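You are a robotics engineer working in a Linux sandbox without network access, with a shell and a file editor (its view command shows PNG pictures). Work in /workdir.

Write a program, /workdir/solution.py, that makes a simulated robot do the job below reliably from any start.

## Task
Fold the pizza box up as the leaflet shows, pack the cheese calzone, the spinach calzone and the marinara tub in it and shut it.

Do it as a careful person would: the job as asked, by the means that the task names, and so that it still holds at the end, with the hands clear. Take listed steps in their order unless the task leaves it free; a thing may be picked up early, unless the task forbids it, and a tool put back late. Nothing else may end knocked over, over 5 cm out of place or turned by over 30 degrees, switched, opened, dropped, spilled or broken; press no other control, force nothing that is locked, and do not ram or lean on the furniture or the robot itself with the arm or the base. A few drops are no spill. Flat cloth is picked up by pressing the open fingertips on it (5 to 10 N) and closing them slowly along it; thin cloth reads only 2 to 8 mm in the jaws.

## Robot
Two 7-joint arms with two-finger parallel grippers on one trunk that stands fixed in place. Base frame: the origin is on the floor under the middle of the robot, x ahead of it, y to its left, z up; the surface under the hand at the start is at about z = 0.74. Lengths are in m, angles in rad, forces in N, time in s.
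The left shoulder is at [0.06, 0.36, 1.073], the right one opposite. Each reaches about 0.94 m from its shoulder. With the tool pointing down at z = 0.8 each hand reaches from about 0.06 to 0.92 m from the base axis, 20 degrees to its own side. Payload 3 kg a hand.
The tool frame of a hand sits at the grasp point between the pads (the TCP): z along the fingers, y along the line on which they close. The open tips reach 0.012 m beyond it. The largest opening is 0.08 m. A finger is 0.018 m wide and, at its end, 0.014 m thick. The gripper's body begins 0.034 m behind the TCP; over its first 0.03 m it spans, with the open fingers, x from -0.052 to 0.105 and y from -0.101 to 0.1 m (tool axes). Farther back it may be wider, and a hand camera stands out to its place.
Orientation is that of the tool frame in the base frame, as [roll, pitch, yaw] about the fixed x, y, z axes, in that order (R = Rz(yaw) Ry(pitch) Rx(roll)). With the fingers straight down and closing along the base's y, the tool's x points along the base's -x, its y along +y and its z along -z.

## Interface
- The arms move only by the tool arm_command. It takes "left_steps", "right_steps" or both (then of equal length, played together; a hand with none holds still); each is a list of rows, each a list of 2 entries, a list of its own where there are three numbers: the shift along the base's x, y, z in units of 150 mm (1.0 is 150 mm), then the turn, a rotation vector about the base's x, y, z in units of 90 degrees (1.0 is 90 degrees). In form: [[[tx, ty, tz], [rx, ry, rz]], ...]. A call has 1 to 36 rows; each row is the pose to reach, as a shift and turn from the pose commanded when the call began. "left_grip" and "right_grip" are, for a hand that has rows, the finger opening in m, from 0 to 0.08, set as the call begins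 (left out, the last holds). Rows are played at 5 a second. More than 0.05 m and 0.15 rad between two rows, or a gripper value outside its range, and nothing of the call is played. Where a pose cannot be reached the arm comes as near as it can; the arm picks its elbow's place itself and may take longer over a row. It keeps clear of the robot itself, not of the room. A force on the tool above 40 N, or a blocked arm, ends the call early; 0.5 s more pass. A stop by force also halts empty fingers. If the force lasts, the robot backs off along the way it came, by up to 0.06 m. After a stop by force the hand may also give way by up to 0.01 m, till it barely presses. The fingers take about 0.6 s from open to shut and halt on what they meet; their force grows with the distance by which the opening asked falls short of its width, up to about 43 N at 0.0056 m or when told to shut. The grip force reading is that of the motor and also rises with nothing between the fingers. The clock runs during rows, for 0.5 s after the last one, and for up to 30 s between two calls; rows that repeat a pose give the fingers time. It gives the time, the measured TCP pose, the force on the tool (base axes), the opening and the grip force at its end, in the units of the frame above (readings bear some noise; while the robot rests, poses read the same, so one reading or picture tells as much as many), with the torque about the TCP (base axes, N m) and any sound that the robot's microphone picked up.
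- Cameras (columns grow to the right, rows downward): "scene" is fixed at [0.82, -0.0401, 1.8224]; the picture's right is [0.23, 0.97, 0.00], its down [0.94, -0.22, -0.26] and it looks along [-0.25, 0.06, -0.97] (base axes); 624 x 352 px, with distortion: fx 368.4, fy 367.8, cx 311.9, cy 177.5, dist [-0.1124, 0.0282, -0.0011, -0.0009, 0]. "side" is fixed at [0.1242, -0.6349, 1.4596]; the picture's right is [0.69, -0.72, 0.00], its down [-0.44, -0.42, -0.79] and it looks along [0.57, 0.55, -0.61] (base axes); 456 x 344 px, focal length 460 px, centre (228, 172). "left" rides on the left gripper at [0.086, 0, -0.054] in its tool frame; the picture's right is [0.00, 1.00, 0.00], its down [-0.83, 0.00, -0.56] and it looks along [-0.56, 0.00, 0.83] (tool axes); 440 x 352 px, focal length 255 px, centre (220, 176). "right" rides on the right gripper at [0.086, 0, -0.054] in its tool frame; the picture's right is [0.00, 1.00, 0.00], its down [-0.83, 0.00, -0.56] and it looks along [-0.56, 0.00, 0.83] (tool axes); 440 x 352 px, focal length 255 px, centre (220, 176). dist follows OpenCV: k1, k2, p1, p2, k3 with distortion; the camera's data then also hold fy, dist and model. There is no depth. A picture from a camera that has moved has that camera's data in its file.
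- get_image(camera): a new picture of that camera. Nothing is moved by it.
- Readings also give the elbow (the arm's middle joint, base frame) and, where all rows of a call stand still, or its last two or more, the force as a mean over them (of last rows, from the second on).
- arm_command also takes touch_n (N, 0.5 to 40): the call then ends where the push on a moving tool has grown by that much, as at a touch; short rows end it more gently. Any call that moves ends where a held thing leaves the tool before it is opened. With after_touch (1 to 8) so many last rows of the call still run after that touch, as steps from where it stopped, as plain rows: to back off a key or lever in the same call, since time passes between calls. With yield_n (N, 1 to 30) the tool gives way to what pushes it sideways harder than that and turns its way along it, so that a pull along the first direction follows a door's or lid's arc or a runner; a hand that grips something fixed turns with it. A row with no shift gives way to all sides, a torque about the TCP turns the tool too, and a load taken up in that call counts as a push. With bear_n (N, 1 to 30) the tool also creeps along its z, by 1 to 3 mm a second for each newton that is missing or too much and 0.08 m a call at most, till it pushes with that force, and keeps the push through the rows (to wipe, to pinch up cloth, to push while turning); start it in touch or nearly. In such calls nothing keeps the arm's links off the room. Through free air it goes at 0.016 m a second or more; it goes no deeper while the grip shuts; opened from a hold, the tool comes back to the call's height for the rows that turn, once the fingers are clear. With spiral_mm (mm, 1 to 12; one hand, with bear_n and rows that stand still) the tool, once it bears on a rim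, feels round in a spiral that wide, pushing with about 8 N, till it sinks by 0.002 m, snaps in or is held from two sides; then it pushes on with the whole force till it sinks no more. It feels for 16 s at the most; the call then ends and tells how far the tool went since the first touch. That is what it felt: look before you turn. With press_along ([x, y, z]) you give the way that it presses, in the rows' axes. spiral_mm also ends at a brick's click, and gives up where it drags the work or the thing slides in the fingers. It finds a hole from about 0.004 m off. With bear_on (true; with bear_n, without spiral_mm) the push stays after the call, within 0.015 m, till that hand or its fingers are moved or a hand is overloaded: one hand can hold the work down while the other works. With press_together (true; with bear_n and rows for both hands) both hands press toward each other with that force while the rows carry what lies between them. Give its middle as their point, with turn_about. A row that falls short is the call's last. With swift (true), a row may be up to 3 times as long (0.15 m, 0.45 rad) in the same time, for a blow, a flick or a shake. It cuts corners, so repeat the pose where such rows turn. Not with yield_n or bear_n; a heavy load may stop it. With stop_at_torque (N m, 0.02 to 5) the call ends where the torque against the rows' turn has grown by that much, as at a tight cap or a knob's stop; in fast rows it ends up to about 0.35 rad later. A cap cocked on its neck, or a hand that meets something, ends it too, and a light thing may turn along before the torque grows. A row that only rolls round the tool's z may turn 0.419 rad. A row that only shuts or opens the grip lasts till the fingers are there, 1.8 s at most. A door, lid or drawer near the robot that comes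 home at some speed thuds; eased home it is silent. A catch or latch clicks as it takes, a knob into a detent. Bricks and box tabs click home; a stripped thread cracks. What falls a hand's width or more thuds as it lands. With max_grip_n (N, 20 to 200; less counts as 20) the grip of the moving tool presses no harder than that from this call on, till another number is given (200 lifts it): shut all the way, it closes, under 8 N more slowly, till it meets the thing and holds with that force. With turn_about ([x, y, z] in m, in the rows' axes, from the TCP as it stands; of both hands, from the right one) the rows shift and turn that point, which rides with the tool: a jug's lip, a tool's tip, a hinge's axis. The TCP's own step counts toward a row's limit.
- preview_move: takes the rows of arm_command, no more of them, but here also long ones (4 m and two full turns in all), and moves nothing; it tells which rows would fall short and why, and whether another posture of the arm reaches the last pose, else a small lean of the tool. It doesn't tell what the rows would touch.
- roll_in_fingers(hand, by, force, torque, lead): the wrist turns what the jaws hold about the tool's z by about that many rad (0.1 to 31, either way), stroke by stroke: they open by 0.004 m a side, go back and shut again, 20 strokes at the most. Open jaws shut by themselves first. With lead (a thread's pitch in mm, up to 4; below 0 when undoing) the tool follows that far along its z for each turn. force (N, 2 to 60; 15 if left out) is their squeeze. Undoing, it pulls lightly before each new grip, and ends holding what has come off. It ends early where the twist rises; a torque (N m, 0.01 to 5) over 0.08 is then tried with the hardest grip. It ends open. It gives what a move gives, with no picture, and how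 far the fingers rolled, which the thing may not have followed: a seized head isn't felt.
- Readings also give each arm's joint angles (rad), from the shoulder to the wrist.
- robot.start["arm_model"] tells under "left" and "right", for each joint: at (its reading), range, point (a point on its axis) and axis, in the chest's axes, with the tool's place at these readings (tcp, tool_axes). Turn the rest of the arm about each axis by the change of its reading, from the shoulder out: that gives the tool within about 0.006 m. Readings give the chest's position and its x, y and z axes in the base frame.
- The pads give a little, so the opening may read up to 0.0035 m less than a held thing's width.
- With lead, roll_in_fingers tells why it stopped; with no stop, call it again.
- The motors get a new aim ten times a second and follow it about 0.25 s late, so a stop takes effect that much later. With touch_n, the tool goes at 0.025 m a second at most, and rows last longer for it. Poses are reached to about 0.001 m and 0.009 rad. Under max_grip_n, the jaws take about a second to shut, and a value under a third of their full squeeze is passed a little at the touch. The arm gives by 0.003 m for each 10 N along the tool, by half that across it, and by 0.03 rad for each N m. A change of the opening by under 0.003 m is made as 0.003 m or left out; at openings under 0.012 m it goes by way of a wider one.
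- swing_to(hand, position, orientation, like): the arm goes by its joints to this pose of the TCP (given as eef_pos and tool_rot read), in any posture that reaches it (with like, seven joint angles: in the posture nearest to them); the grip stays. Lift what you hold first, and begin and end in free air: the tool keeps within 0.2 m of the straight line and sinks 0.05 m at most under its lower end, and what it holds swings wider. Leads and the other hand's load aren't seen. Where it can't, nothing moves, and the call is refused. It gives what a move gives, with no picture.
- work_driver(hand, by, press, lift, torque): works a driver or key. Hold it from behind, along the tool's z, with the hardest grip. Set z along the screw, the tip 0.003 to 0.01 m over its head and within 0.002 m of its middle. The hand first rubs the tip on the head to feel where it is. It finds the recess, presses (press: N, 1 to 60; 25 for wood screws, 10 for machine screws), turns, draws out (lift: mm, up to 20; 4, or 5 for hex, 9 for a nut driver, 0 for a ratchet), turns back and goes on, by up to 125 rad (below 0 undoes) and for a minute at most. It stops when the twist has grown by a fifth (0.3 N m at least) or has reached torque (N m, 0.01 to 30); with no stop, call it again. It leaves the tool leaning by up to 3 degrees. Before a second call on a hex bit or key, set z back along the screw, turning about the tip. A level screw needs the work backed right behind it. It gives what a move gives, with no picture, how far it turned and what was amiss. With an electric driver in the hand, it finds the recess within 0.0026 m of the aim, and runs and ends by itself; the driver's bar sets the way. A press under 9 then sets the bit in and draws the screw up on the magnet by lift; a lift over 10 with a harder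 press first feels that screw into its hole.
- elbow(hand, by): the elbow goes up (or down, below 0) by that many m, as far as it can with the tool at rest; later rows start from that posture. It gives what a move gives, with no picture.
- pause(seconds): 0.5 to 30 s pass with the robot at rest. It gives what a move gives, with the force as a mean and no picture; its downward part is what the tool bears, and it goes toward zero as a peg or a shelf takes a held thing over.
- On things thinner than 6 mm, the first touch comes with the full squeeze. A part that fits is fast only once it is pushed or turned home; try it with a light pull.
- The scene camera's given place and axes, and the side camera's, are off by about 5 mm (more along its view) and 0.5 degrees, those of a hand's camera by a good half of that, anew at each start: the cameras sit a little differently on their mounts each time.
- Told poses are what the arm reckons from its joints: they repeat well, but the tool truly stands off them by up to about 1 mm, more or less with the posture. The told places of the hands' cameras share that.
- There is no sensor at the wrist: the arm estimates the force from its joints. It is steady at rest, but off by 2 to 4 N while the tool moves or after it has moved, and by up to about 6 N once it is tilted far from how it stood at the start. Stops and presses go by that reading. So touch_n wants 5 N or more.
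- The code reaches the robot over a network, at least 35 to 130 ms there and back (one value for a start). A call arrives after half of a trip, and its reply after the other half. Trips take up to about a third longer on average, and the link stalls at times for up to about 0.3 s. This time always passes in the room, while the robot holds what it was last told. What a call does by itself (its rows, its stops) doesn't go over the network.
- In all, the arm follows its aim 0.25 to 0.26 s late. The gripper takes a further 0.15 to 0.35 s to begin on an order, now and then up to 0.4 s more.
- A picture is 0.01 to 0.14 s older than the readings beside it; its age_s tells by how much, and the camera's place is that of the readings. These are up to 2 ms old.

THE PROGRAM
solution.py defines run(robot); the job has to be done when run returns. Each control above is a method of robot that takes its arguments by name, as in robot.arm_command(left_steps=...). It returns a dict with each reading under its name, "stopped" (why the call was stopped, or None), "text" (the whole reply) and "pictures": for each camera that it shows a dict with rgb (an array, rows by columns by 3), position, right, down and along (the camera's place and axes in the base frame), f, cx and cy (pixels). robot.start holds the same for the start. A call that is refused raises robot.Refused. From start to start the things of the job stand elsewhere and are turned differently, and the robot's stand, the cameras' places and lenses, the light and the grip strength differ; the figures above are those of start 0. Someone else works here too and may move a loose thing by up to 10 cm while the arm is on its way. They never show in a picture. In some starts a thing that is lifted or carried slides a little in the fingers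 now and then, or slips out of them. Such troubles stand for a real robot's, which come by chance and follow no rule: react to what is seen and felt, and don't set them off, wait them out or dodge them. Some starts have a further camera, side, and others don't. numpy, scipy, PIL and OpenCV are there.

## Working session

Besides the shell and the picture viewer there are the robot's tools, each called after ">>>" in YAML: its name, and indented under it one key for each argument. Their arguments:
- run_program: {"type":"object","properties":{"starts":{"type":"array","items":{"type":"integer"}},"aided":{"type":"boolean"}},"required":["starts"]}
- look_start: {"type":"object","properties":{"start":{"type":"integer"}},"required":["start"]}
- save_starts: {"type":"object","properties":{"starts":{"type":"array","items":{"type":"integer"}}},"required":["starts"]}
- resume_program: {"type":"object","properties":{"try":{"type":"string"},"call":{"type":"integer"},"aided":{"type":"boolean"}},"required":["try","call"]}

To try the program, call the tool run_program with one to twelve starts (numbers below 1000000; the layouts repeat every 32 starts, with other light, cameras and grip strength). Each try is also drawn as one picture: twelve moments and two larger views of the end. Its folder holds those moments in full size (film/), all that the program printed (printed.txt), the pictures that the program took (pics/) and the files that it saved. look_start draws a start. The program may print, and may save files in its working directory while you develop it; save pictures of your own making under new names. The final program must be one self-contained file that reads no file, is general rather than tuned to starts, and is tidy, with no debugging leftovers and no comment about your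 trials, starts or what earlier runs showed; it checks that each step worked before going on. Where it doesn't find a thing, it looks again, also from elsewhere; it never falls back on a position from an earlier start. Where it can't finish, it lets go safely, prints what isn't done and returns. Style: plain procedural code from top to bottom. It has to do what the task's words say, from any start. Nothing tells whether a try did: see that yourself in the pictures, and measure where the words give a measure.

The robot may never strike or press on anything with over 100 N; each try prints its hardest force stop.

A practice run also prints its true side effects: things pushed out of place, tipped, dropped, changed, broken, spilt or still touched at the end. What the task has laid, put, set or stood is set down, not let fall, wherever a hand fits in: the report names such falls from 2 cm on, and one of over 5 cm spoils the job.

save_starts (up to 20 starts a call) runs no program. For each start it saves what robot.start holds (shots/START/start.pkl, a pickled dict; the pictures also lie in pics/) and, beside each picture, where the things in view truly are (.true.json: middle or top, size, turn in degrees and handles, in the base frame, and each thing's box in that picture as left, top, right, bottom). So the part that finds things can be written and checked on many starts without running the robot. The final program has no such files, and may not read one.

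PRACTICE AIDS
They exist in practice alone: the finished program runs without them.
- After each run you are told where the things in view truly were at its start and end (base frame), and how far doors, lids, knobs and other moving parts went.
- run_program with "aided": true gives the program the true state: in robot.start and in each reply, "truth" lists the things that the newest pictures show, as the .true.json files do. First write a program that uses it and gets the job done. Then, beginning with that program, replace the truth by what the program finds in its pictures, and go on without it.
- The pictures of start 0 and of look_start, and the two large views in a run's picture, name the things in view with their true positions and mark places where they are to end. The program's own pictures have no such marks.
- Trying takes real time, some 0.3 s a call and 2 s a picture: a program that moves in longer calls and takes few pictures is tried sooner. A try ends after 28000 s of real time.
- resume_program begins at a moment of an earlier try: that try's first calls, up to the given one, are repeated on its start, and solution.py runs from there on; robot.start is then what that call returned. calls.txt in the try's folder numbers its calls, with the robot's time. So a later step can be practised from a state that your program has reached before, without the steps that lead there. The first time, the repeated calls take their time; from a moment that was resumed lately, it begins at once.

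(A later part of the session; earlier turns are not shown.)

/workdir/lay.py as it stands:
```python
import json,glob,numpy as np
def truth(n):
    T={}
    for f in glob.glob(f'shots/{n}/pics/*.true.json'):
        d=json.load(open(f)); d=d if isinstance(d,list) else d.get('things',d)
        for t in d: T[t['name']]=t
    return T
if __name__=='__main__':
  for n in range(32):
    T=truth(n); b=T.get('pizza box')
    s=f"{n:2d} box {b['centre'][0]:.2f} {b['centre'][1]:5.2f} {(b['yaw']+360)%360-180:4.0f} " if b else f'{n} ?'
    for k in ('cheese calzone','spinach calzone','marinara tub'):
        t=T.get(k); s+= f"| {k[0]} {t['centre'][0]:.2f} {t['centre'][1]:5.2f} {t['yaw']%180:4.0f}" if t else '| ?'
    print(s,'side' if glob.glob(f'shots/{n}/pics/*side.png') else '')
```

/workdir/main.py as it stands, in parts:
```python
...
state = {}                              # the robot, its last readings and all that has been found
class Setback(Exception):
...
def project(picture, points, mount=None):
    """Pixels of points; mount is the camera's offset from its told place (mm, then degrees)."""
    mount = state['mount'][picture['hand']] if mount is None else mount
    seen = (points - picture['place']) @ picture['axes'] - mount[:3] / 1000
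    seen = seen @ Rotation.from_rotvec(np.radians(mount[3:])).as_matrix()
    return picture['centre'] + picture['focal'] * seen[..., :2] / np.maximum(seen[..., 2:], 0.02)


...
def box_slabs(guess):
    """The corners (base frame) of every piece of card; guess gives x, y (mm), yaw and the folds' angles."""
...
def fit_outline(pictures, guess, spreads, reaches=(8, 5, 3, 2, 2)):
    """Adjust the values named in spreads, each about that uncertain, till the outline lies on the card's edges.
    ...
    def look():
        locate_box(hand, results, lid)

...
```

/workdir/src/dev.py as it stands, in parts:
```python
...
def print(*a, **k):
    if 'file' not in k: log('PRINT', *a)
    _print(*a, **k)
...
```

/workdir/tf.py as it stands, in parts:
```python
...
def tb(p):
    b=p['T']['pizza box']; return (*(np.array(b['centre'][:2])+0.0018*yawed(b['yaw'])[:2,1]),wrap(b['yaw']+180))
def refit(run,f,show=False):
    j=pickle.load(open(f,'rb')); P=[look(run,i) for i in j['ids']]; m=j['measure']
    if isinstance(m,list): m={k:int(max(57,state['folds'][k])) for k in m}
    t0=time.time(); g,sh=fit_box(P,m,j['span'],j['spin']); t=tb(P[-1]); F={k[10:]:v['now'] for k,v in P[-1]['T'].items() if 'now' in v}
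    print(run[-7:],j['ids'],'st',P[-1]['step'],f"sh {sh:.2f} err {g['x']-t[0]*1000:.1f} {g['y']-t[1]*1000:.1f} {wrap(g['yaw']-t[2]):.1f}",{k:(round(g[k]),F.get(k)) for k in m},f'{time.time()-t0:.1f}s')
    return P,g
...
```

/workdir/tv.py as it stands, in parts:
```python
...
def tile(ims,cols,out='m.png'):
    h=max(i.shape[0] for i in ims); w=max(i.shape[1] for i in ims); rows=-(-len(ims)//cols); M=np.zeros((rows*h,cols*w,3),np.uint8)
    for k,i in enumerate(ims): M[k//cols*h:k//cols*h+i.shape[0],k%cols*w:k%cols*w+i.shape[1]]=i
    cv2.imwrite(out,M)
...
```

```bash
cd /workdir && cat src/b_vision.py
```

```text
# ---------------------------------------------------------------- pictures

def snap(hand):
    """A picture from a hand's camera, with a mask of the pixels that the fingers leave free."""
    wait(0.5)
    return prepared(hand, state['robot'].get_image(camera=hand)['pictures'][hand], measured(hand), opening(hand))


def prepared(hand, shot, tool, width):
    picture = dict(hand=hand, rgb=shot['rgb'].astype(np.float32), place=np.array(shot['position']),
                   axes=np.column_stack([shot['right'], shot['down'], shot['along']]),
                   focal=shot['f'], centre=vec(shot['cx'], shot['cy']) - 0.5)
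    pale = picture['rgb'].min(axis=2) - 0.6 * np.ptp(picture['rgb'], axis=2)
    picture['pale'] = cv2.GaussianBlur(pale.clip(0), (0, 0), 0.6)
    free = np.zeros(picture['pale'].shape, np.uint8)
    free[3:-3, 3:-3] = 1
    for side in (-1, 1):
        finger = [(x, side * (width / 2 + y), z) for x in (-12, 12)
                  for y, z in ((-4, 14), (18, 14), (-4, -34), (32, -34))]
        pixels = project(picture, tool[0] + np.array(finger) / 1000 @ tool[1].T, np.zeros(6))
        cv2.fillConvexPoly(free, cv2.convexHull(pixels.astype(np.int32)), 0)
    picture['free'] = free.astype(np.float32)
    return picture


def project(picture, points, mount=None):
    """Pixels of points; mount is the camera's offset from its told place (mm, then degrees)."""
    mount = state['mount'][picture['hand']] if mount is None else mount
    seen = (points - picture['place']) @ picture['axes'] - mount[:3] / 1000
    seen = seen @ Rotation.from_rotvec(np.radians(mount[3:])).as_matrix()
    return picture['centre'] + picture['focal'] * seen[..., :2] / np.maximum(seen[..., 2:], 0.02)


def sample(image, pixels):
    """The image's values at pixels given as rows by columns by 2; zero outside it."""
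    return cv2.remap(image, pixels.astype(np.float32), None, cv2.INTER_LINEAR)


def view_pose(target, distance, heading, slant):
    """Hand pose whose camera sees the target clear of the fingers, looking toward heading at a slant from above."""
    c, s = cos_sin(slant)
    axes = yawed(heading) @ turn((0, 1, 0), CAMERA_TILT - slant - 8) @ DOWN
    return target - distance * yawed(heading) @ vec(s, 0, -c) - axes @ CAMERA_AT, axes


def view(hand, target, distance, heading, slant):
    """A picture of the target from the wanted direction, or from the nearest one that the arm can reach."""
    poses = (view_pose(target, distance, heading + swerve, slant + steeper)
             for swerve in (0, 20, -20, 40, -40, 70, -70) for steeper in (0, -10, 10))
    pose = next((pose for pose in poses if can_follow(hand, [pose])), None)
    if pose is None:
        raise Setback('there is no place to look from')
    park(OTHER[hand])
    travel(hand, pose)
    if opening(hand) < 75:
        grip(hand, 80)
    return snap(hand)


# ---------------------------------------------------------------- seeing the box

def blank_panels():
    """The panels of the flat blank: name, parent, a point of the hinge, the way away from it, convex outlines."""
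    def band(half, y0, y1):
        return [(-half, y0), (half, y0), (half, y1), (-half, y1)]

    tabs = [[(s * 33, 207), (s * 67, 207), (s * 67, 210), (s * 33, 210)] for s in (-1, 1)]
    panels = [('floor', None, (0, 0), (0, 1), [band(91.5, -96.6, 96.6)]),
              ('front wall', 'floor', (0, 96.6), (0, 1), [band(91.5, 96.6, 149.6)]),
              ('wall top', 'front wall', (0, 149.6), (0, 1), [band(88, 149.6, 156.4)]),
              ('inner wall', 'wall top', (0, 156.4), (0, 1), [band(86.3, 156.4, 207)] + tabs),
              ('back wall', 'floor', (0, -96.6), (0, -1), [band(91.5, -96.6, -149.5)]),
              ('lid', 'back wall', (0, -149.5), (0, -1), [band(87, -149.5, -332.6)]),
              ('lid flap', 'lid', (0, -332.6), (0, -1), [[(-81, -332.6), (81, -332.6), (70, -377.3), (-70, -377.3)]])]
    wing = [(87, -156.5), (104, -163.5), (116, -176), (125, -191), (131, -208), (131, -308), (87, -325)]
    ear = [(94, 93.2), (142, 93.2), (142, 134), (132, 153), (94, 153)]
    for s, name in NAME_OF.items():
        wall = [(s * x, y) for x, y in ((91.5, -93.2), (143.5, -93.2), (143.5, 93.2), (91.5, 93.2))]
        panels.append((name + ' side', 'floor', (s * 91.5, 0), (s, 0), [wall]))
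        panels.append((name + ' lid wing', 'lid', (s * 87, 0), (s, 0), [[(s * x, y) for x, y in wing]]))
        for end in (-1, 1):
            panels.append((ear_name(s, end), name + ' side', (0, end * 93.2), (0, end),
                           [[(s * x, end * y) for x, y in ear]]))
    return panels


def ear_name(side, end):
    return NAME_OF[side] + (' front ear' if end > 0 else ' back ear')


PANELS = blank_panels()


def box_slabs(guess):
    """The corners (base frame) of every piece of card; guess gives x, y (mm), yaw and the folds' angles."""
    frames = {None: (vec(guess['x'], guess['y'], TABLE_Z * 1000 + 1.5), yawed(guess['yaw']))}
    slabs = []
    for name, parent, hinge, (dx, dy), outlines in PANELS:
        place, axes = frames[parent]
        pivot, folded = vec(*hinge, 0), axes @ turn((dy, -dx, 0), guess.get(name, 0))
        frames[name] = place + (axes - folded) @ pivot, folded
        for outline in outlines:
            corners = np.array([(x, y, z) for z in (-1.5, 1.5) for x, y in outline])
            slabs.append((frames[name][0] + corners @ folded.T) / 1000)
    return slabs


def silhouette(picture, slabs, spacing=0.005):
    """Points on the outline of the box's white faces, as weights of the slabs' corners, and the outward directions."""
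    corners = np.vstack(slabs)
    pixels = project(picture, corners)
    weights, normals, hulls, first = [], [], [], 0
    for slab in slabs:
        half = len(slab) // 2
        face = first + np.arange(half) + half * (np.dot(slab[half] - slab[0], picture['place'] - slab[0]) > 0)
        ring = face[cv2.convexHull(pixels[face].astype(np.float32), returnPoints=False)[:, 0]]
        along = pixels[np.roll(ring, -1)] - pixels[ring]
        outward = np.column_stack([along[:, 1], -along[:, 0]]) / (np.linalg.norm(along, axis=1)[:, None] + 1e-9)
        hulls.append((outward, np.sum(outward * pixels[ring], axis=1)))
        for a, b, normal in zip(ring, np.roll(ring, -1), outward):
            count = int(np.linalg.norm(corners[a] - corners[b]) / spacing)
            for part in (np.arange(count) + 0.5) / max(count, 1):
                weights.append(np.zeros(len(corners)))
                weights[-1][[a, b]] = 1 - part, part
                normals.append(normal)
        first += len(slab)
    weights, normals = np.array(weights), np.array(normals)
    points = project(picture, weights @ corners)
    open_air = np.ones(len(points), bool)
    for (outward, offsets), reach in itertools.product(hulls, (1, 4)):
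        open_air &= ((points + reach * normals) @ outward.T - offsets).max(axis=1) > 0
    return weights[open_air], normals[open_air]


def outline_score(picture, guess, shifts, reach):
    """For each shift (m) of the guessed box: how well its outline parts pale card from a darker ground."""
    slabs = box_slabs(guess)
    weights, normals = silhouette(picture, slabs, 0.005 if len(shifts) == 1 else 0.012)
    pixels = project(picture, weights @ np.vstack(slabs) + shifts[:, None])
    pale = cv2.GaussianBlur(picture['pale'], (0, 0), reach / 2.5)
    inside, outside = sample(pale, pixels - reach * normals), sample(pale, pixels + reach * normals)
    seen = sample(picture['free'], pixels - reach * normals) * sample(picture['free'], pixels + reach * normals)
    return np.sum(seen * (np.clip((inside - outside) / (0.3 * inside + 1), 0, 1) - 0.35), axis=1)


def edge_offsets(picture, pixels, normals, reach):
    """How far outward of each pixel the card's edge lies, whether there is one, and whether the pixel is in view."""
    offsets = np.arange(-reach - 1, reach + 1.25, 0.25)
    lines = pixels[:, None] + offsets[:, None] * normals[:, None]
    profile = sample(picture['pale'], lines)
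    drop = profile[:, :-8] - profile[:, 8:]
    offsets, rows = offsets[4:-4], np.arange(len(pixels))
    peak = np.argmax(drop * (1 - 0.4 * np.abs(offsets) / reach), axis=1)
    near = np.clip(drop - 0.6 * drop[rows, peak][:, None], 0, None) * (np.abs(offsets - offsets[peak][:, None]) < 1.6)
    seen = sample(picture['free'], lines).min(axis=1) > 0.99
    return near @ offsets / (near.sum(axis=1) + 1e-9), seen & (drop[rows, peak] > 6 + 0.08 * profile[rows, peak]), seen


def fit_outline(pictures, guess, spreads, reaches=(8, 5, 3, 2, 2)):
    """Adjust the values named in spreads, each about that uncertain, till the outline lies on the card's edges.

    Returns the new guess and the share of the visible outline that fits. Values named (hand, 0..5) are the
    offsets of that hand's camera."""
    names, spread = list(spreads), np.array(list(spreads.values()))
    prior = np.array([guess[name] for name in names], float)
    values = prior.copy()

    def pixels_for(values, outlines):
        trial = {**guess, **dict(zip(names, values))}
        corners = np.vstack(box_slabs(trial))
        mounts = {hand: vec(*[trial.get((hand, k), state['mount'][hand][k]) for k in range(6)]) for hand in HANDS}
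        return [project(picture, weights @ corners, mounts[picture['hand']])
                for picture, (weights, _) in zip(pictures, outlines)]

    for reach in reaches:
        slabs = box_slabs({**guess, **dict(zip(names, values))})
        outlines = [silhouette(picture, slabs) for picture in pictures]
        pixels, normals = pixels_for(values, outlines), [outward for _, outward in outlines]
        edges = [edge_offsets(*each, reach) for each in zip(pictures, pixels, normals)]
        miss, found, seen = (np.concatenate(part) for part in zip(*edges))
        slopes = np.column_stack([
            np.sum((np.vstack(pixels_for(values + nudge, outlines)) - np.vstack(pixels)) * np.vstack(normals), axis=1)
            for nudge in 0.1 * np.eye(len(names))]) / 0.1
        change = np.zeros(len(names))
        for _ in range(5):
            trust = found / (1 + ((miss - slopes @ change) / (0.25 * reach)) ** 2) ** 2
            change = np.linalg.solve(slopes.T * trust @ slopes + np.diag(spread ** -2.0),
                                     slopes.T * trust @ miss + (prior - values) / spread ** 2)
        values = values + change
    fitting = found & (np.abs(miss - slopes @ change) < 1.2)
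    return {**guess, **dict(zip(names, values))}, fitting.sum() / max(seen.sum(), 100)


def likely_places(pictures, guess, span, spin):
    """The best few guesses for the box within span (mm) and spin (degrees) of this one."""
    steps = np.linspace(-span, span, 2 * int(np.ceil(span / 10)) + 1)
    shifts = np.array([(x, y, 0) for x in steps for y in steps])
    found = []
    for yaw in guess['yaw'] + np.arange(-spin, spin + 1, 3):
        score = sum(outline_score(picture, {**guess, 'yaw': yaw}, shifts / 1000, 6) for picture in pictures)
        x, y, _ = shifts[np.argmax(score)]
        found.append((score.max(), {**guess, 'x': guess['x'] + x, 'y': guess['y'] + y, 'yaw': wrap(yaw)}))
    return [place for _, place in sorted(found, key=lambda each: -each[0])[:1 if span < 50 else 4]]


def likely_folds(pictures, guess, wanted):
    """The guess with the wanted folds at the angles that suit the pictures best, from flat to fully made."""
    for name, most in wanted.items():
        trials = [guess] + [{**guess, name: angle} for angle in range(0, most + 8, 3)]
        scores = [sum(outline_score(picture, trial, np.zeros((1, 3)), 2)[0] for picture in pictures) for trial in trials]
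        scores[0] += 6
        guess = trials[np.argmax(scores)]
    return guess


def fit_box(pictures, measure, span, spin):
    """The box's place and folds that suit the pictures best, and the share of its outline that fits."""
    x, y, yaw = state['box']
    guess = {'x': x * 1000, 'y': y * 1000, 'yaw': yaw, **state['folds']}
    spreads = {'x': 20, 'y': 20, 'yaw': 5, **{name: 2 for name, angle in state['folds'].items() if angle}}
    fits = [fit_outline(pictures, place, spreads) for place in likely_places(pictures, guess, span, spin)]
    guess, share = max(fits, key=lambda fit: fit[1])
    if not measure:
        return guess, share
    guess = likely_folds(pictures, {**guess, **state['folds']}, measure)
    return fit_outline(pictures, guess, {**spreads, **dict.fromkeys(measure, 6)}, (4, 3, 2, 2))
```

```bash
cd /workdir && cat tf.py; cat tv.py | head -40; python3 tf.py 044_start27 8 10 12 16
```

```text
# offline refit: python3 tf.py RUN [ids]
exec(open('tv.py').read())
def tb(p):
    b=p['T']['pizza box']; return (*(np.array(b['centre'][:2])+0.0018*yawed(b['yaw'])[:2,1]),wrap(b['yaw']+180))
def refit(run,f,show=False):
    j=pickle.load(open(f,'rb')); P=[look(run,i) for i in j['ids']]; m=j['measure']
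    if isinstance(m,list): m={k:int(max(57,state['folds'][k])) for k in m}
    t0=time.time(); g,sh=fit_box(P,m,j['span'],j['spin']); t=tb(P[-1]); F={k[10:]:v['now'] for k,v in P[-1]['T'].items() if 'now' in v}
    print(run[-7:],j['ids'],'st',P[-1]['step'],f"sh {sh:.2f} err {g['x']-t[0]*1000:.1f} {g['y']-t[1]*1000:.1f} {wrap(g['yaw']-t[2]):.1f}",{k:(round(g[k]),F.get(k)) for k in m},f'{time.time()-t0:.1f}s')
    return P,g
if __name__=='__main__':
    run=sys.argv[1]; ims=[]
    for f in sorted(glob.glob(f'runs/{run}/looks/*.fit')):
        if len(sys.argv)==2 or str(int(f[-7:-4])) in sys.argv[2:]:
            P,g=refit(run,f); ims+=[draw(p,g,1.6) for p in P]
    if len(sys.argv)>2: tile(ims,2)
import sys,time,pickle,json,glob
exec(open('src/a_base.py').read()); exec(open('src/b_vision.py').read()); exec(open('src/c_table.py').read())
from lay import truth
np.set_printoptions(precision=1,suppress=True,linewidth=160)
def draw(pic,g,sc=2):
    im=cv2.resize(pic['rgb'][:,:,::-1].astype(np.uint8),None,fx=sc,fy=sc,interpolation=cv2.INTER_CUBIC)
    sl=box_slabs(g); w,n=silhouette(pic,sl); px=project(pic,w@np.vstack(sl)); m,f,s=edge_offsets(pic,px,n,2)
    for p,mm,ff,ss in zip(px,m,f,s):
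        if ss: cv2.circle(im,tuple(int(v*16) for v in (p+.5)*sc-.5),20,(0,255,0) if ff and abs(mm)<0.6 else (0,255,255) if ff and abs(mm)<1.2 else (0,0,255),-1,cv2.LINE_AA,4)
    c,_=cv2.findContours((pic['free']<.5).astype(np.uint8),cv2.RETR_LIST,cv2.CHAIN_APPROX_SIMPLE); cv2.drawContours(im,[(x*sc).astype(np.int32) for x in c],-1,(255,0,0),1)
    return im
def reset():
    state.update(mount={h:np.zeros(6) for h in HANDS},folds={p[0]:0 for p in PANELS[1:]},box=(0.65,-0.15,0))
def startpic(n,h):
    s=pickle.load(open(f'shots/{n}/start.pkl','rb')); state['reply']=s
    return prepared(h,s['pictures'][h],measured(h),opening(h))
def look(run,i,setstate=True):
    q=pickle.load(open(f'runs/{run}/looks/{i:03d}.pkl','rb'))
    if setstate: state.update({k:v for k,v in q['state'].items() if v is not None})
    p=prepared(q['hand'],dict(rgb=q['rgb'],position=q['place'],right=q['axes'][:,0],down=q['axes'][:,1],along=q['axes'][:,2],f=q['focal'],cx=q['centre'][0]+.5,cy=q['centre'][1]+.5),q['tool'],q['width'])
    p.update({k:q[k] for k in ('T','now','step','call','by','state','tool','width')},id=i); return p
def tile(ims,cols,out='m.png'):
    h=max(i.shape[0] for i in ims); w=max(i.shape[1] for i in ims); rows=-(-len(ims)//cols); M=np.zeros((rows*h,cols*w,3),np.uint8)
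    for k,i in enumerate(ims): M[k//cols*h:k//cols*h+i.shape[0],k%cols*w:k%cols*w+i.shape[1]]=i
    cv2.imwrite(out,M)
def foodview(p,sc=1.5):
    im=cv2.resize(p['rgb'][:,:,::-1].astype(np.uint8),None,fx=sc,fy=sc,interpolation=cv2.INTER_CUBIC)
    P=lambda x:tuple(int(v) for v in (project(p,np.array(x))+.5)*sc)
    for it in find_food(p):
        z=TABLE_Z+(.012 if it['kind']=='calzone' else .029); d=np.array(cos_sin(it['yaw']))*(.052 if it['kind']=='calzone' else .027)
        cv2.line(im,P([*(it['at']-d),z]),P([*(it['at']+d),z]),(0,255,0),1); cv2.circle(im,P([*it['at'],z]),3,(0,255,0),1)
    for k,t in p['T'].items():
        if k in p['now'] and ('calz' in k or 'tub' in k): cv2.circle(im,P([*t['centre'][:2],TABLE_Z+(.012 if 'calz' in k else .029)]),2,(255,0,0),-1)
    cv2.putText(im,f"{p['id']} {p['by'][0]} c{p['call']}",(3,14),0,.5,(0,255,255),1); return im
start27 [7, 8] st 8 sh 0.85 err 0.7 -0.0 -0.3 {'back wall': (35, 33.9), 'lid flap': (62, 60.5)} 1.4s
start27 [9, 10] st 9 sh 0.81 err 2.8 -2.3 0.2 {} 0.9s
start27 [11, 12] st 9 sh 0.88 err 1.5 -4.1 -0.5 {'right lid wing': (-3, -0.1), 'left lid wing': (-1, 0.1)} 1.5s
start27 [15, 16] st 9 sh 0.81 err 1.6 -3.4 -0.1 {'right lid wing': (-6, -0.6), 'left lid wing': (-4, -0.3)} 1.6s
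```

View /workdir/m.png

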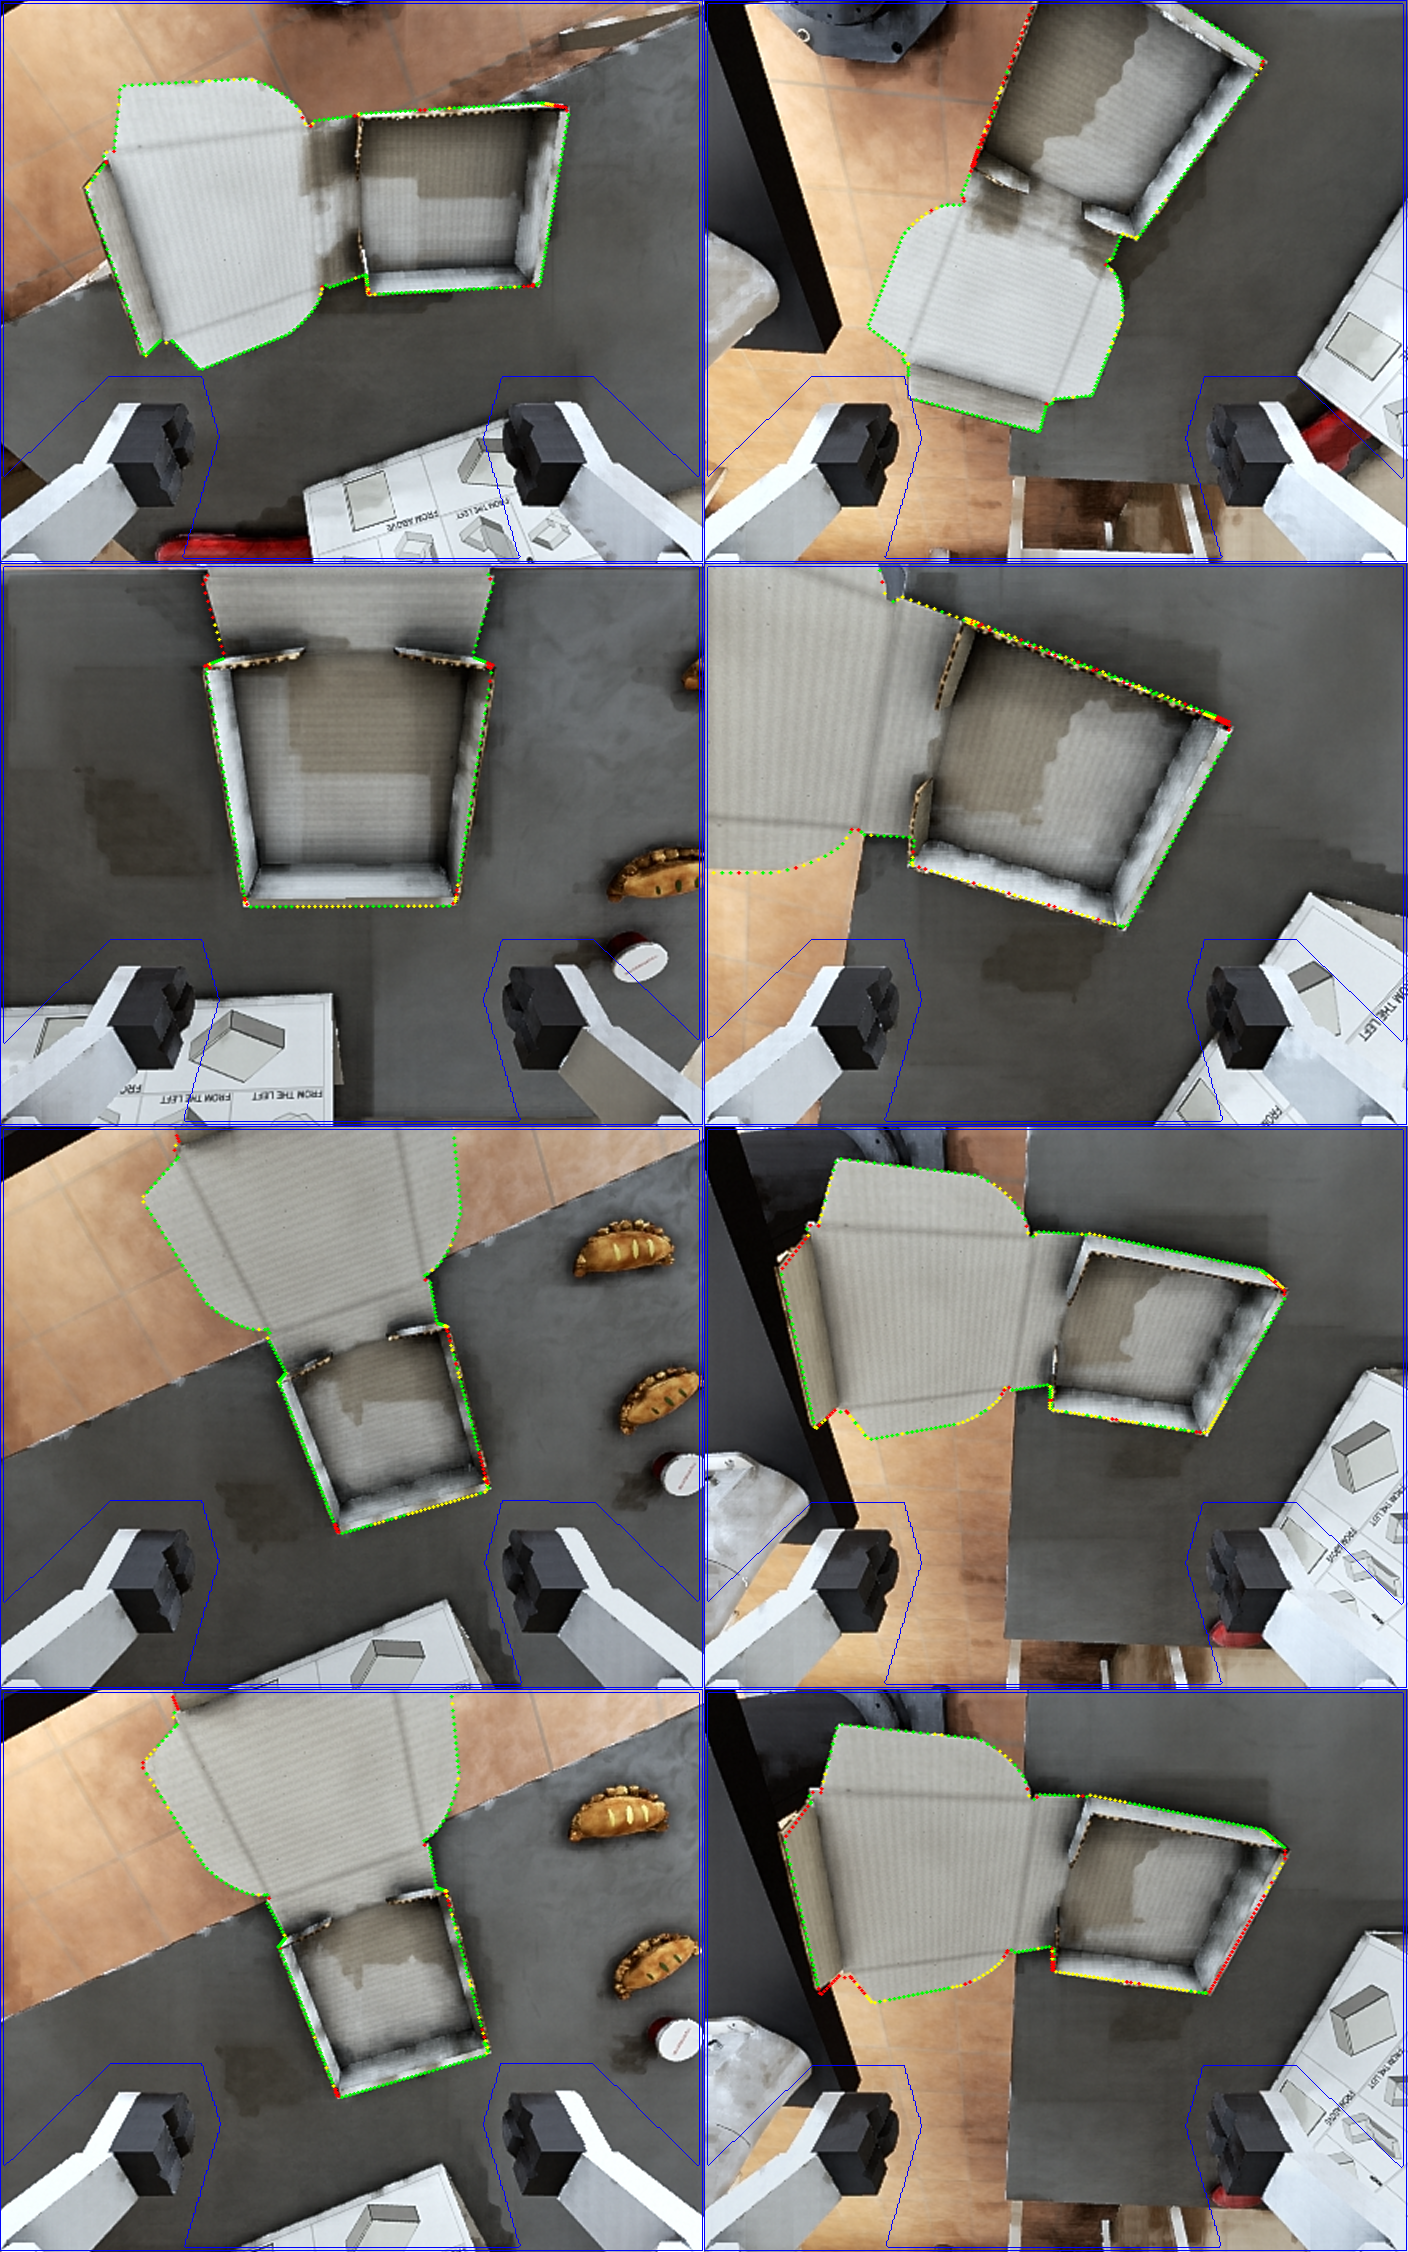

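```bash
cd /workdir && cat > /tmp/t.py <<'EOF'
exec(open('tf.py').read().split("if __name__")[0])
run='044_start27'
for f in sorted(glob.glob(f'runs/{run}/looks/*.fit'))[2:]:
    P,g=refit(run,f); F={k[10:]:v['now'] for k,v in P[-1]['T'].items() if 'now' in v}; t=tb(P[-1])
    print('   ',{k:(round(g[k]),round(F[k])) for k in F if abs(g[k]-F[k])>2.5})
    G={**F,'x':t[0]*1000,'y':t[1]*1000,'yaw':t[2]}
    for Q in ([P[0]],[P[1]],P):
        h,sh=fit_outline(Q,G,{'x':20,'y':20,'yaw':5},(4,3,2,2)); print('    true folds',f"{sh:.2f} {h['x']-G['x']:.1f} {h['y']-G['y']:.1f} {h['yaw']-G['yaw']:.1f}")
    b=P[-1]['T']; print(b['pizza box']['centre'],b['pizza box inside'].get('centre'),b['pizza box inside'].get('top'),'pizza box' in P[-1]['now'],'pizza box' in P[0]['now'])
print(state['mount'])
EOF
python3 /tmp/t.py
```

```text
start27 [5, 6] st 8 sh 0.89 err 0.7 -0.0 -0.3 {} 0.8s
    {'right front ear': (90, 78), 'left front ear': (90, 79), 'left back ear': (50, 63)}
    true folds 0.92 0.8 0.3 -0.3
    true folds 0.82 1.0 -0.5 -0.2
    true folds 0.86 0.8 -0.1 -0.3
[0.523, -0.091, 0.742] None [0.522, -0.093, 0.743] True True
start27 [7, 8] st 8 sh 0.85 err 0.7 -0.0 -0.3 {'back wall': (35, 33.9), 'lid flap': (62, 60.5)} 1.4s
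    {'inner wall': (90, 97), 'right front ear': (90, 78), 'left front ear': (90, 79), 'wall top': (89, 82)}
    true folds 0.84 0.6 -0.0 -0.2
    true folds 0.74 1.4 -0.7 -0.2
    true folds 0.79 0.8 -0.2 -0.2
[0.52, -0.093, 0.741] None [0.52, -0.094, 0.743] True True
start27 [9, 10] st 9 sh 0.81 err 2.8 -2.3 0.2 {} 0.9s
    {'left front ear': (90, 79)}
    true folds 0.80 0.5 -1.8 0.1
    true folds 0.76 1.6 -3.1 0.2
    true folds 0.78 1.6 -2.1 0.1
[0.6, -0.02, 0.741] None [0.599, -0.02, 0.743] True True
start27 [11, 12] st 9 sh 0.88 err 1.5 -4.1 -0.5 {'right lid wing': (-3, -0.1), 'left lid wing': (-1, 0.1)} 1.4s
    {'left front ear': (90, 79), 'right lid wing': (-3, 0)}
    true folds 0.89 1.1 -3.7 -0.3
    true folds 0.83 3.3 -4.6 -0.3
    true folds 0.84 1.7 -4.1 -0.4
[0.598, -0.023, 0.741] None [0.596, -0.023, 0.743] True True
start27 [13, 14] st 9 sh 0.66 err 3.6 -0.3 0.1 {} 0.9s
    {'left front ear': (90, 79), 'back wall': (30, 27), 'right lid wing': (-3, 0), 'left lid wing': (-3, 0)}
    true folds 0.81 1.6 -1.3 0.2
    true folds 0.58 1.7 -2.5 0.2
    true folds 0.74 1.7 -1.3 0.3
[0.6, -0.017, 0.741] None [0.599, -0.017, 0.743] True True
start27 [15, 16] st 9 sh 0.81 err 1.6 -3.4 -0.1 {'right lid wing': (-6, -0.6), 'left lid wing': (-4, -0.3)} 1.5s
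    {'left front ear': (90, 79), 'right lid wing': (-6, -1), 'left lid wing': (-4, 0)}
    true folds 0.91 1.4 -2.7 0.1
    true folds 0.79 3.9 -4.1 0.2
    true folds 0.85 2.4 -3.4 -0.0
[0.6, -0.019, 0.741] None [0.599, -0.018, 0.743] True True
start27 [17, 18] st 9 sh 0.62 err 3.0 -1.3 -0.0 {} 0.9s
    {'left front ear': (90, 79), 'back wall': (31, 26), 'right lid wing': (-6, -1), 'left lid wing': (-5, 0)}
    true folds 0.81 1.0 -1.7 0.1
    true folds 0.64 1.8 -1.8 0.4
    true folds 0.69 1.6 -1.7 0.2
[0.6, -0.016, 0.741] None [0.599, -0.016, 0.743] True True
{'left': array([-0.5, -0.4,  2.8, -0.1,  0.2,  0.3]), 'right': array([-1.4,  0.7, -4.5, -0.1,  0.5,  0.2])}
```

```bash
cd /workdir && cat > /tmp/t.py <<'EOF'
exec(open('tf.py').read().split("if __name__")[0])
run='044_start27'; ims=[]
for i in (11,12):
    p=look(run,i); F={k[10:]:v['now'] for k,v in p['T'].items() if 'now' in v}; t=tb(p)
    G={**F,'x':t[0]*1000,'y':t[1]*1000,'yaw':t[2]}
    im=cv2.resize(p['rgb'][:,:,::-1].astype(np.uint8),None,fx=3,fy=3,interpolation=cv2.INTER_CUBIC)
    for s in box_slabs(G):
        px=(project(p,s[len(s)//2:])+.5)*3-.5; cv2.polylines(im,[(px*16).astype(np.int32)],True,(0,0,255),1,cv2.LINE_AA,4)
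    ims.append(im[:800,200:1000] if i==11 else im[:700,100:1200])
    print({k:(v['centre']) for k,v in p['T'].items() if k in p['now'] and 'pizza' in k})
tile(ims,2)
EOF
python3 /tmp/t.py
```

```text
Traceback (most recent call last):
  File "/tmp/t.py", line 10, in <module>
    print({k:(v['centre']) for k,v in p['T'].items() if k in p['now'] and 'pizza' in k})
              ~^^^^^^^^^^
KeyError: 'centre'
```

View /workdir/m.png

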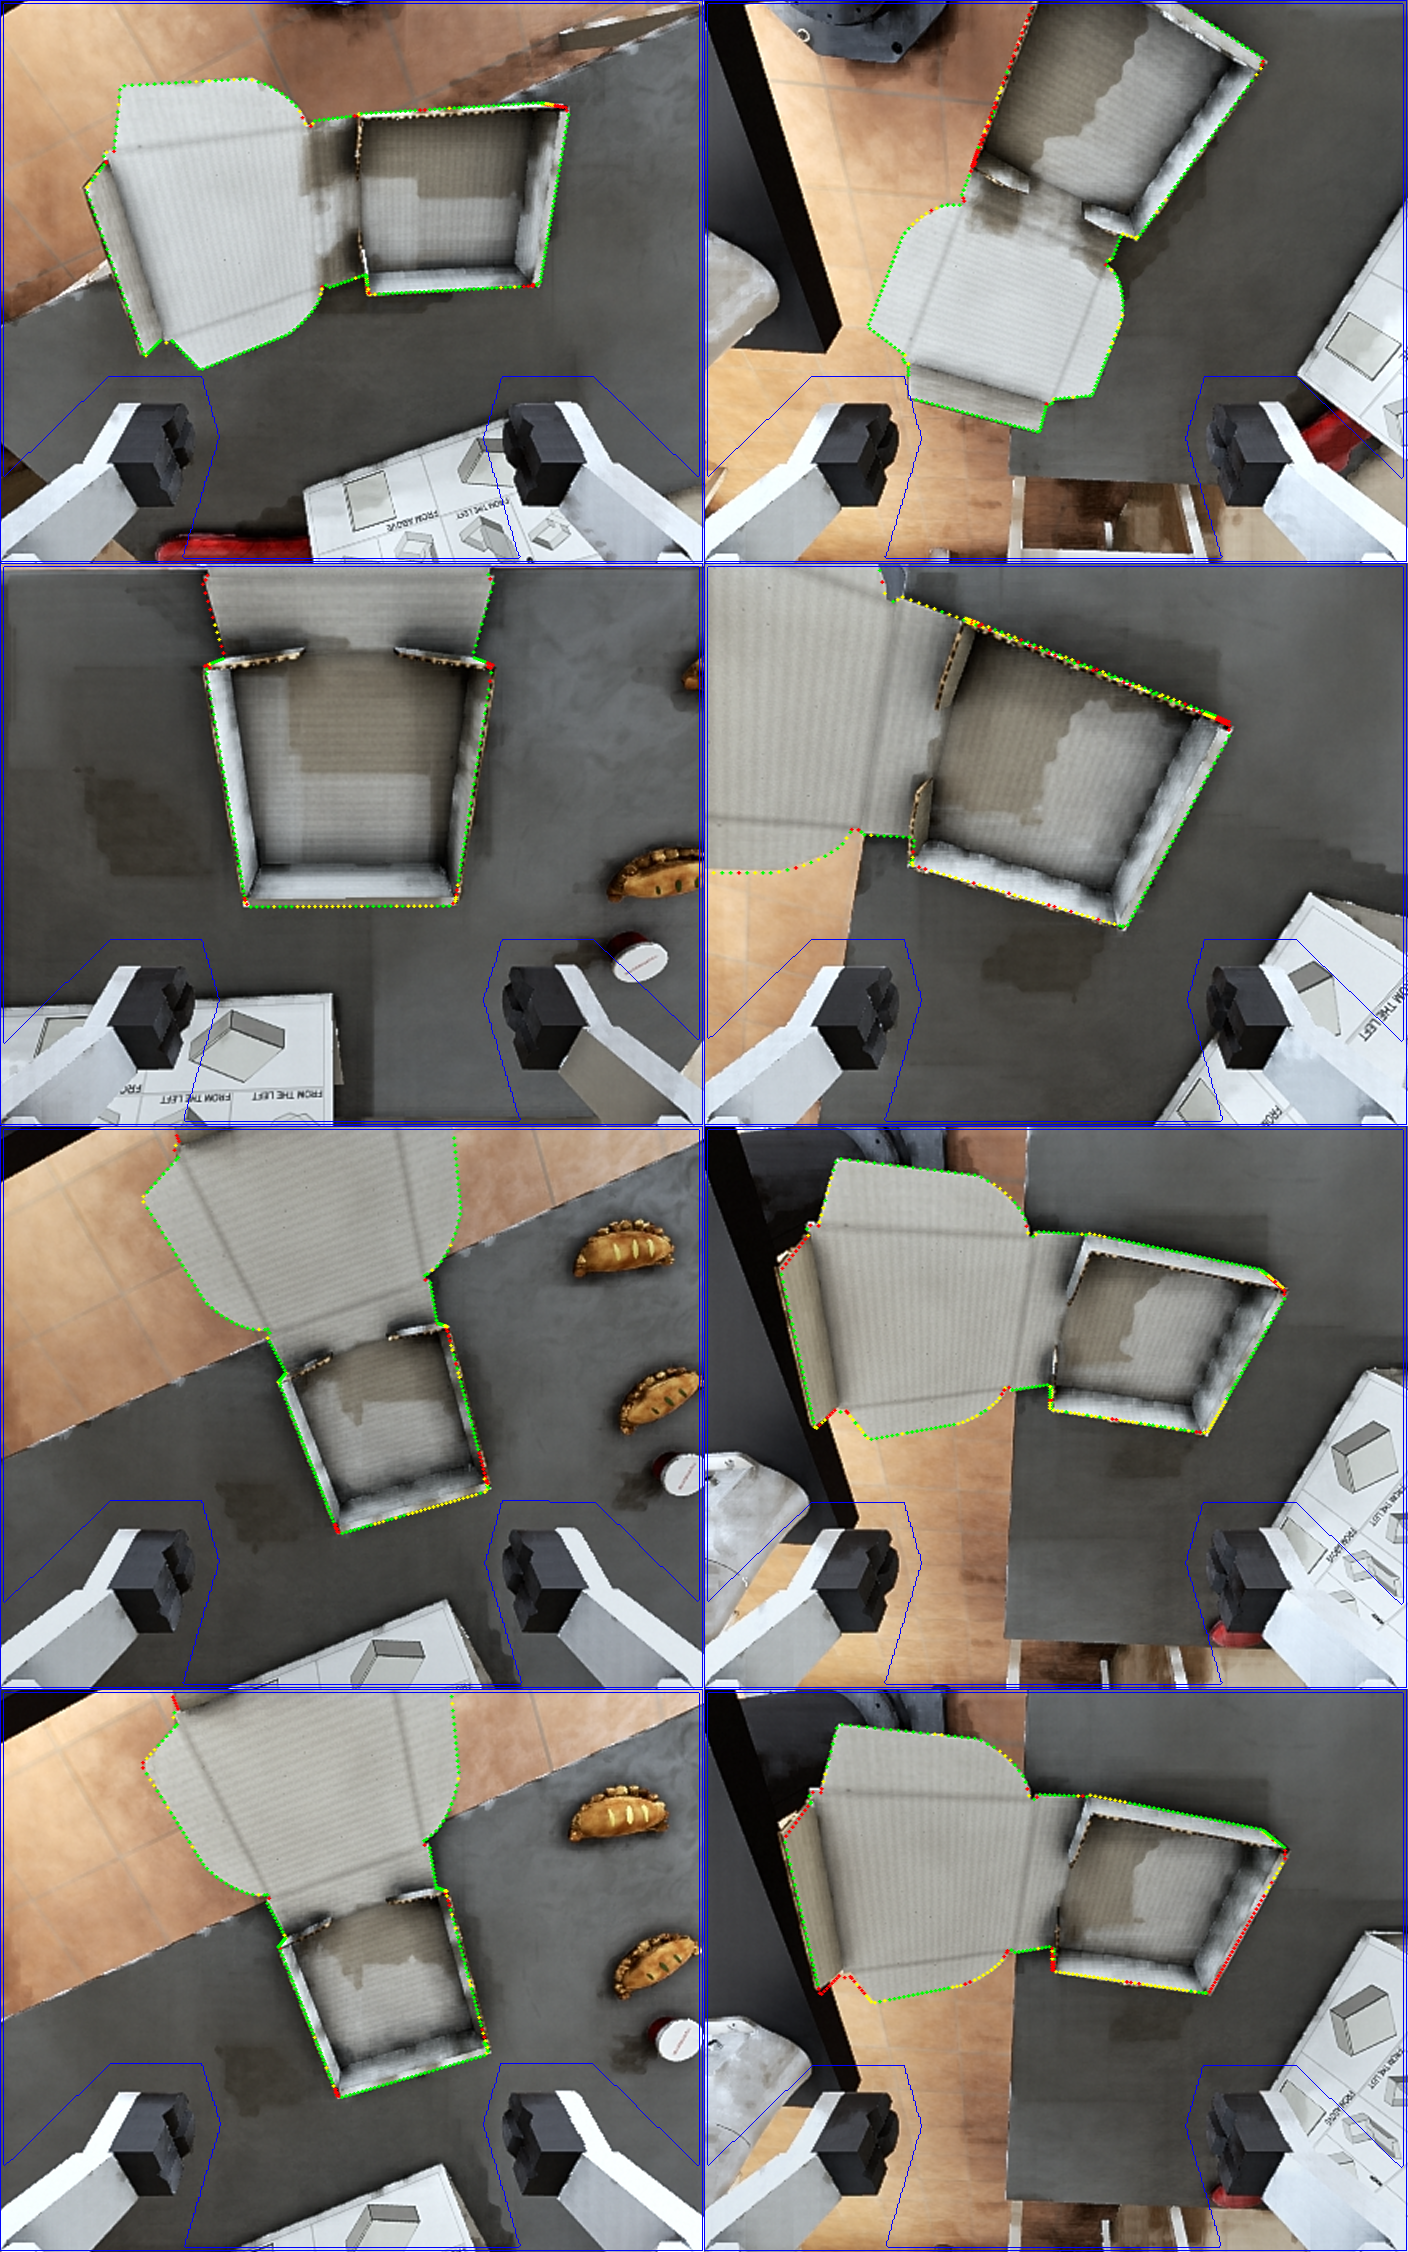

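```bash
cd /workdir && sed -i "s/(v\['centre'\])/v.get('centre')/" /tmp/t.py && python3 /tmp/t.py
```

```text
{'pizza box': [0.598, -0.023, 0.741], 'pizza box inside': None, 'pizza box inner wall': [0.687, -0.032, 0.768], 'pizza box right side': [0.606, 0.068, 0.768], 'pizza box right back ear': [0.507, 0.048, 0.768], 'pizza box left side': [0.59, -0.115, 0.768], 'pizza box left back ear': [0.496, -0.077, 0.768], 'pizza box back wall': [0.478, -0.013, 0.754], 'pizza box lid flap': [0.291, 0.005, 0.869], 'pizza box lid': [0.373, -0.003, 0.807], 'pizza box wall top': [0.691, -0.032, 0.795], 'pizza box right lid wing': [0.38, 0.105, 0.808], 'pizza box left lid wing': [0.36, -0.11, 0.808]}
{'pizza box': [0.598, -0.023, 0.741], 'pizza box inside': None, 'pizza box inner wall': [0.687, -0.032, 0.768], 'pizza box right side': [0.606, 0.068, 0.768], 'pizza box right back ear': [0.507, 0.048, 0.768], 'pizza box left side': [0.59, -0.115, 0.768], 'pizza box left back ear': [0.496, -0.077, 0.768], 'pizza box back wall': [0.478, -0.013, 0.754], 'pizza box lid flap': [0.291, 0.005, 0.869], 'pizza box lid': [0.373, -0.003, 0.807], 'pizza box wall top': [0.691, -0.032, 0.795], 'pizza box right lid wing': [0.38, 0.105, 0.808], 'pizza box left lid wing': [0.36, -0.11, 0.808]}
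```

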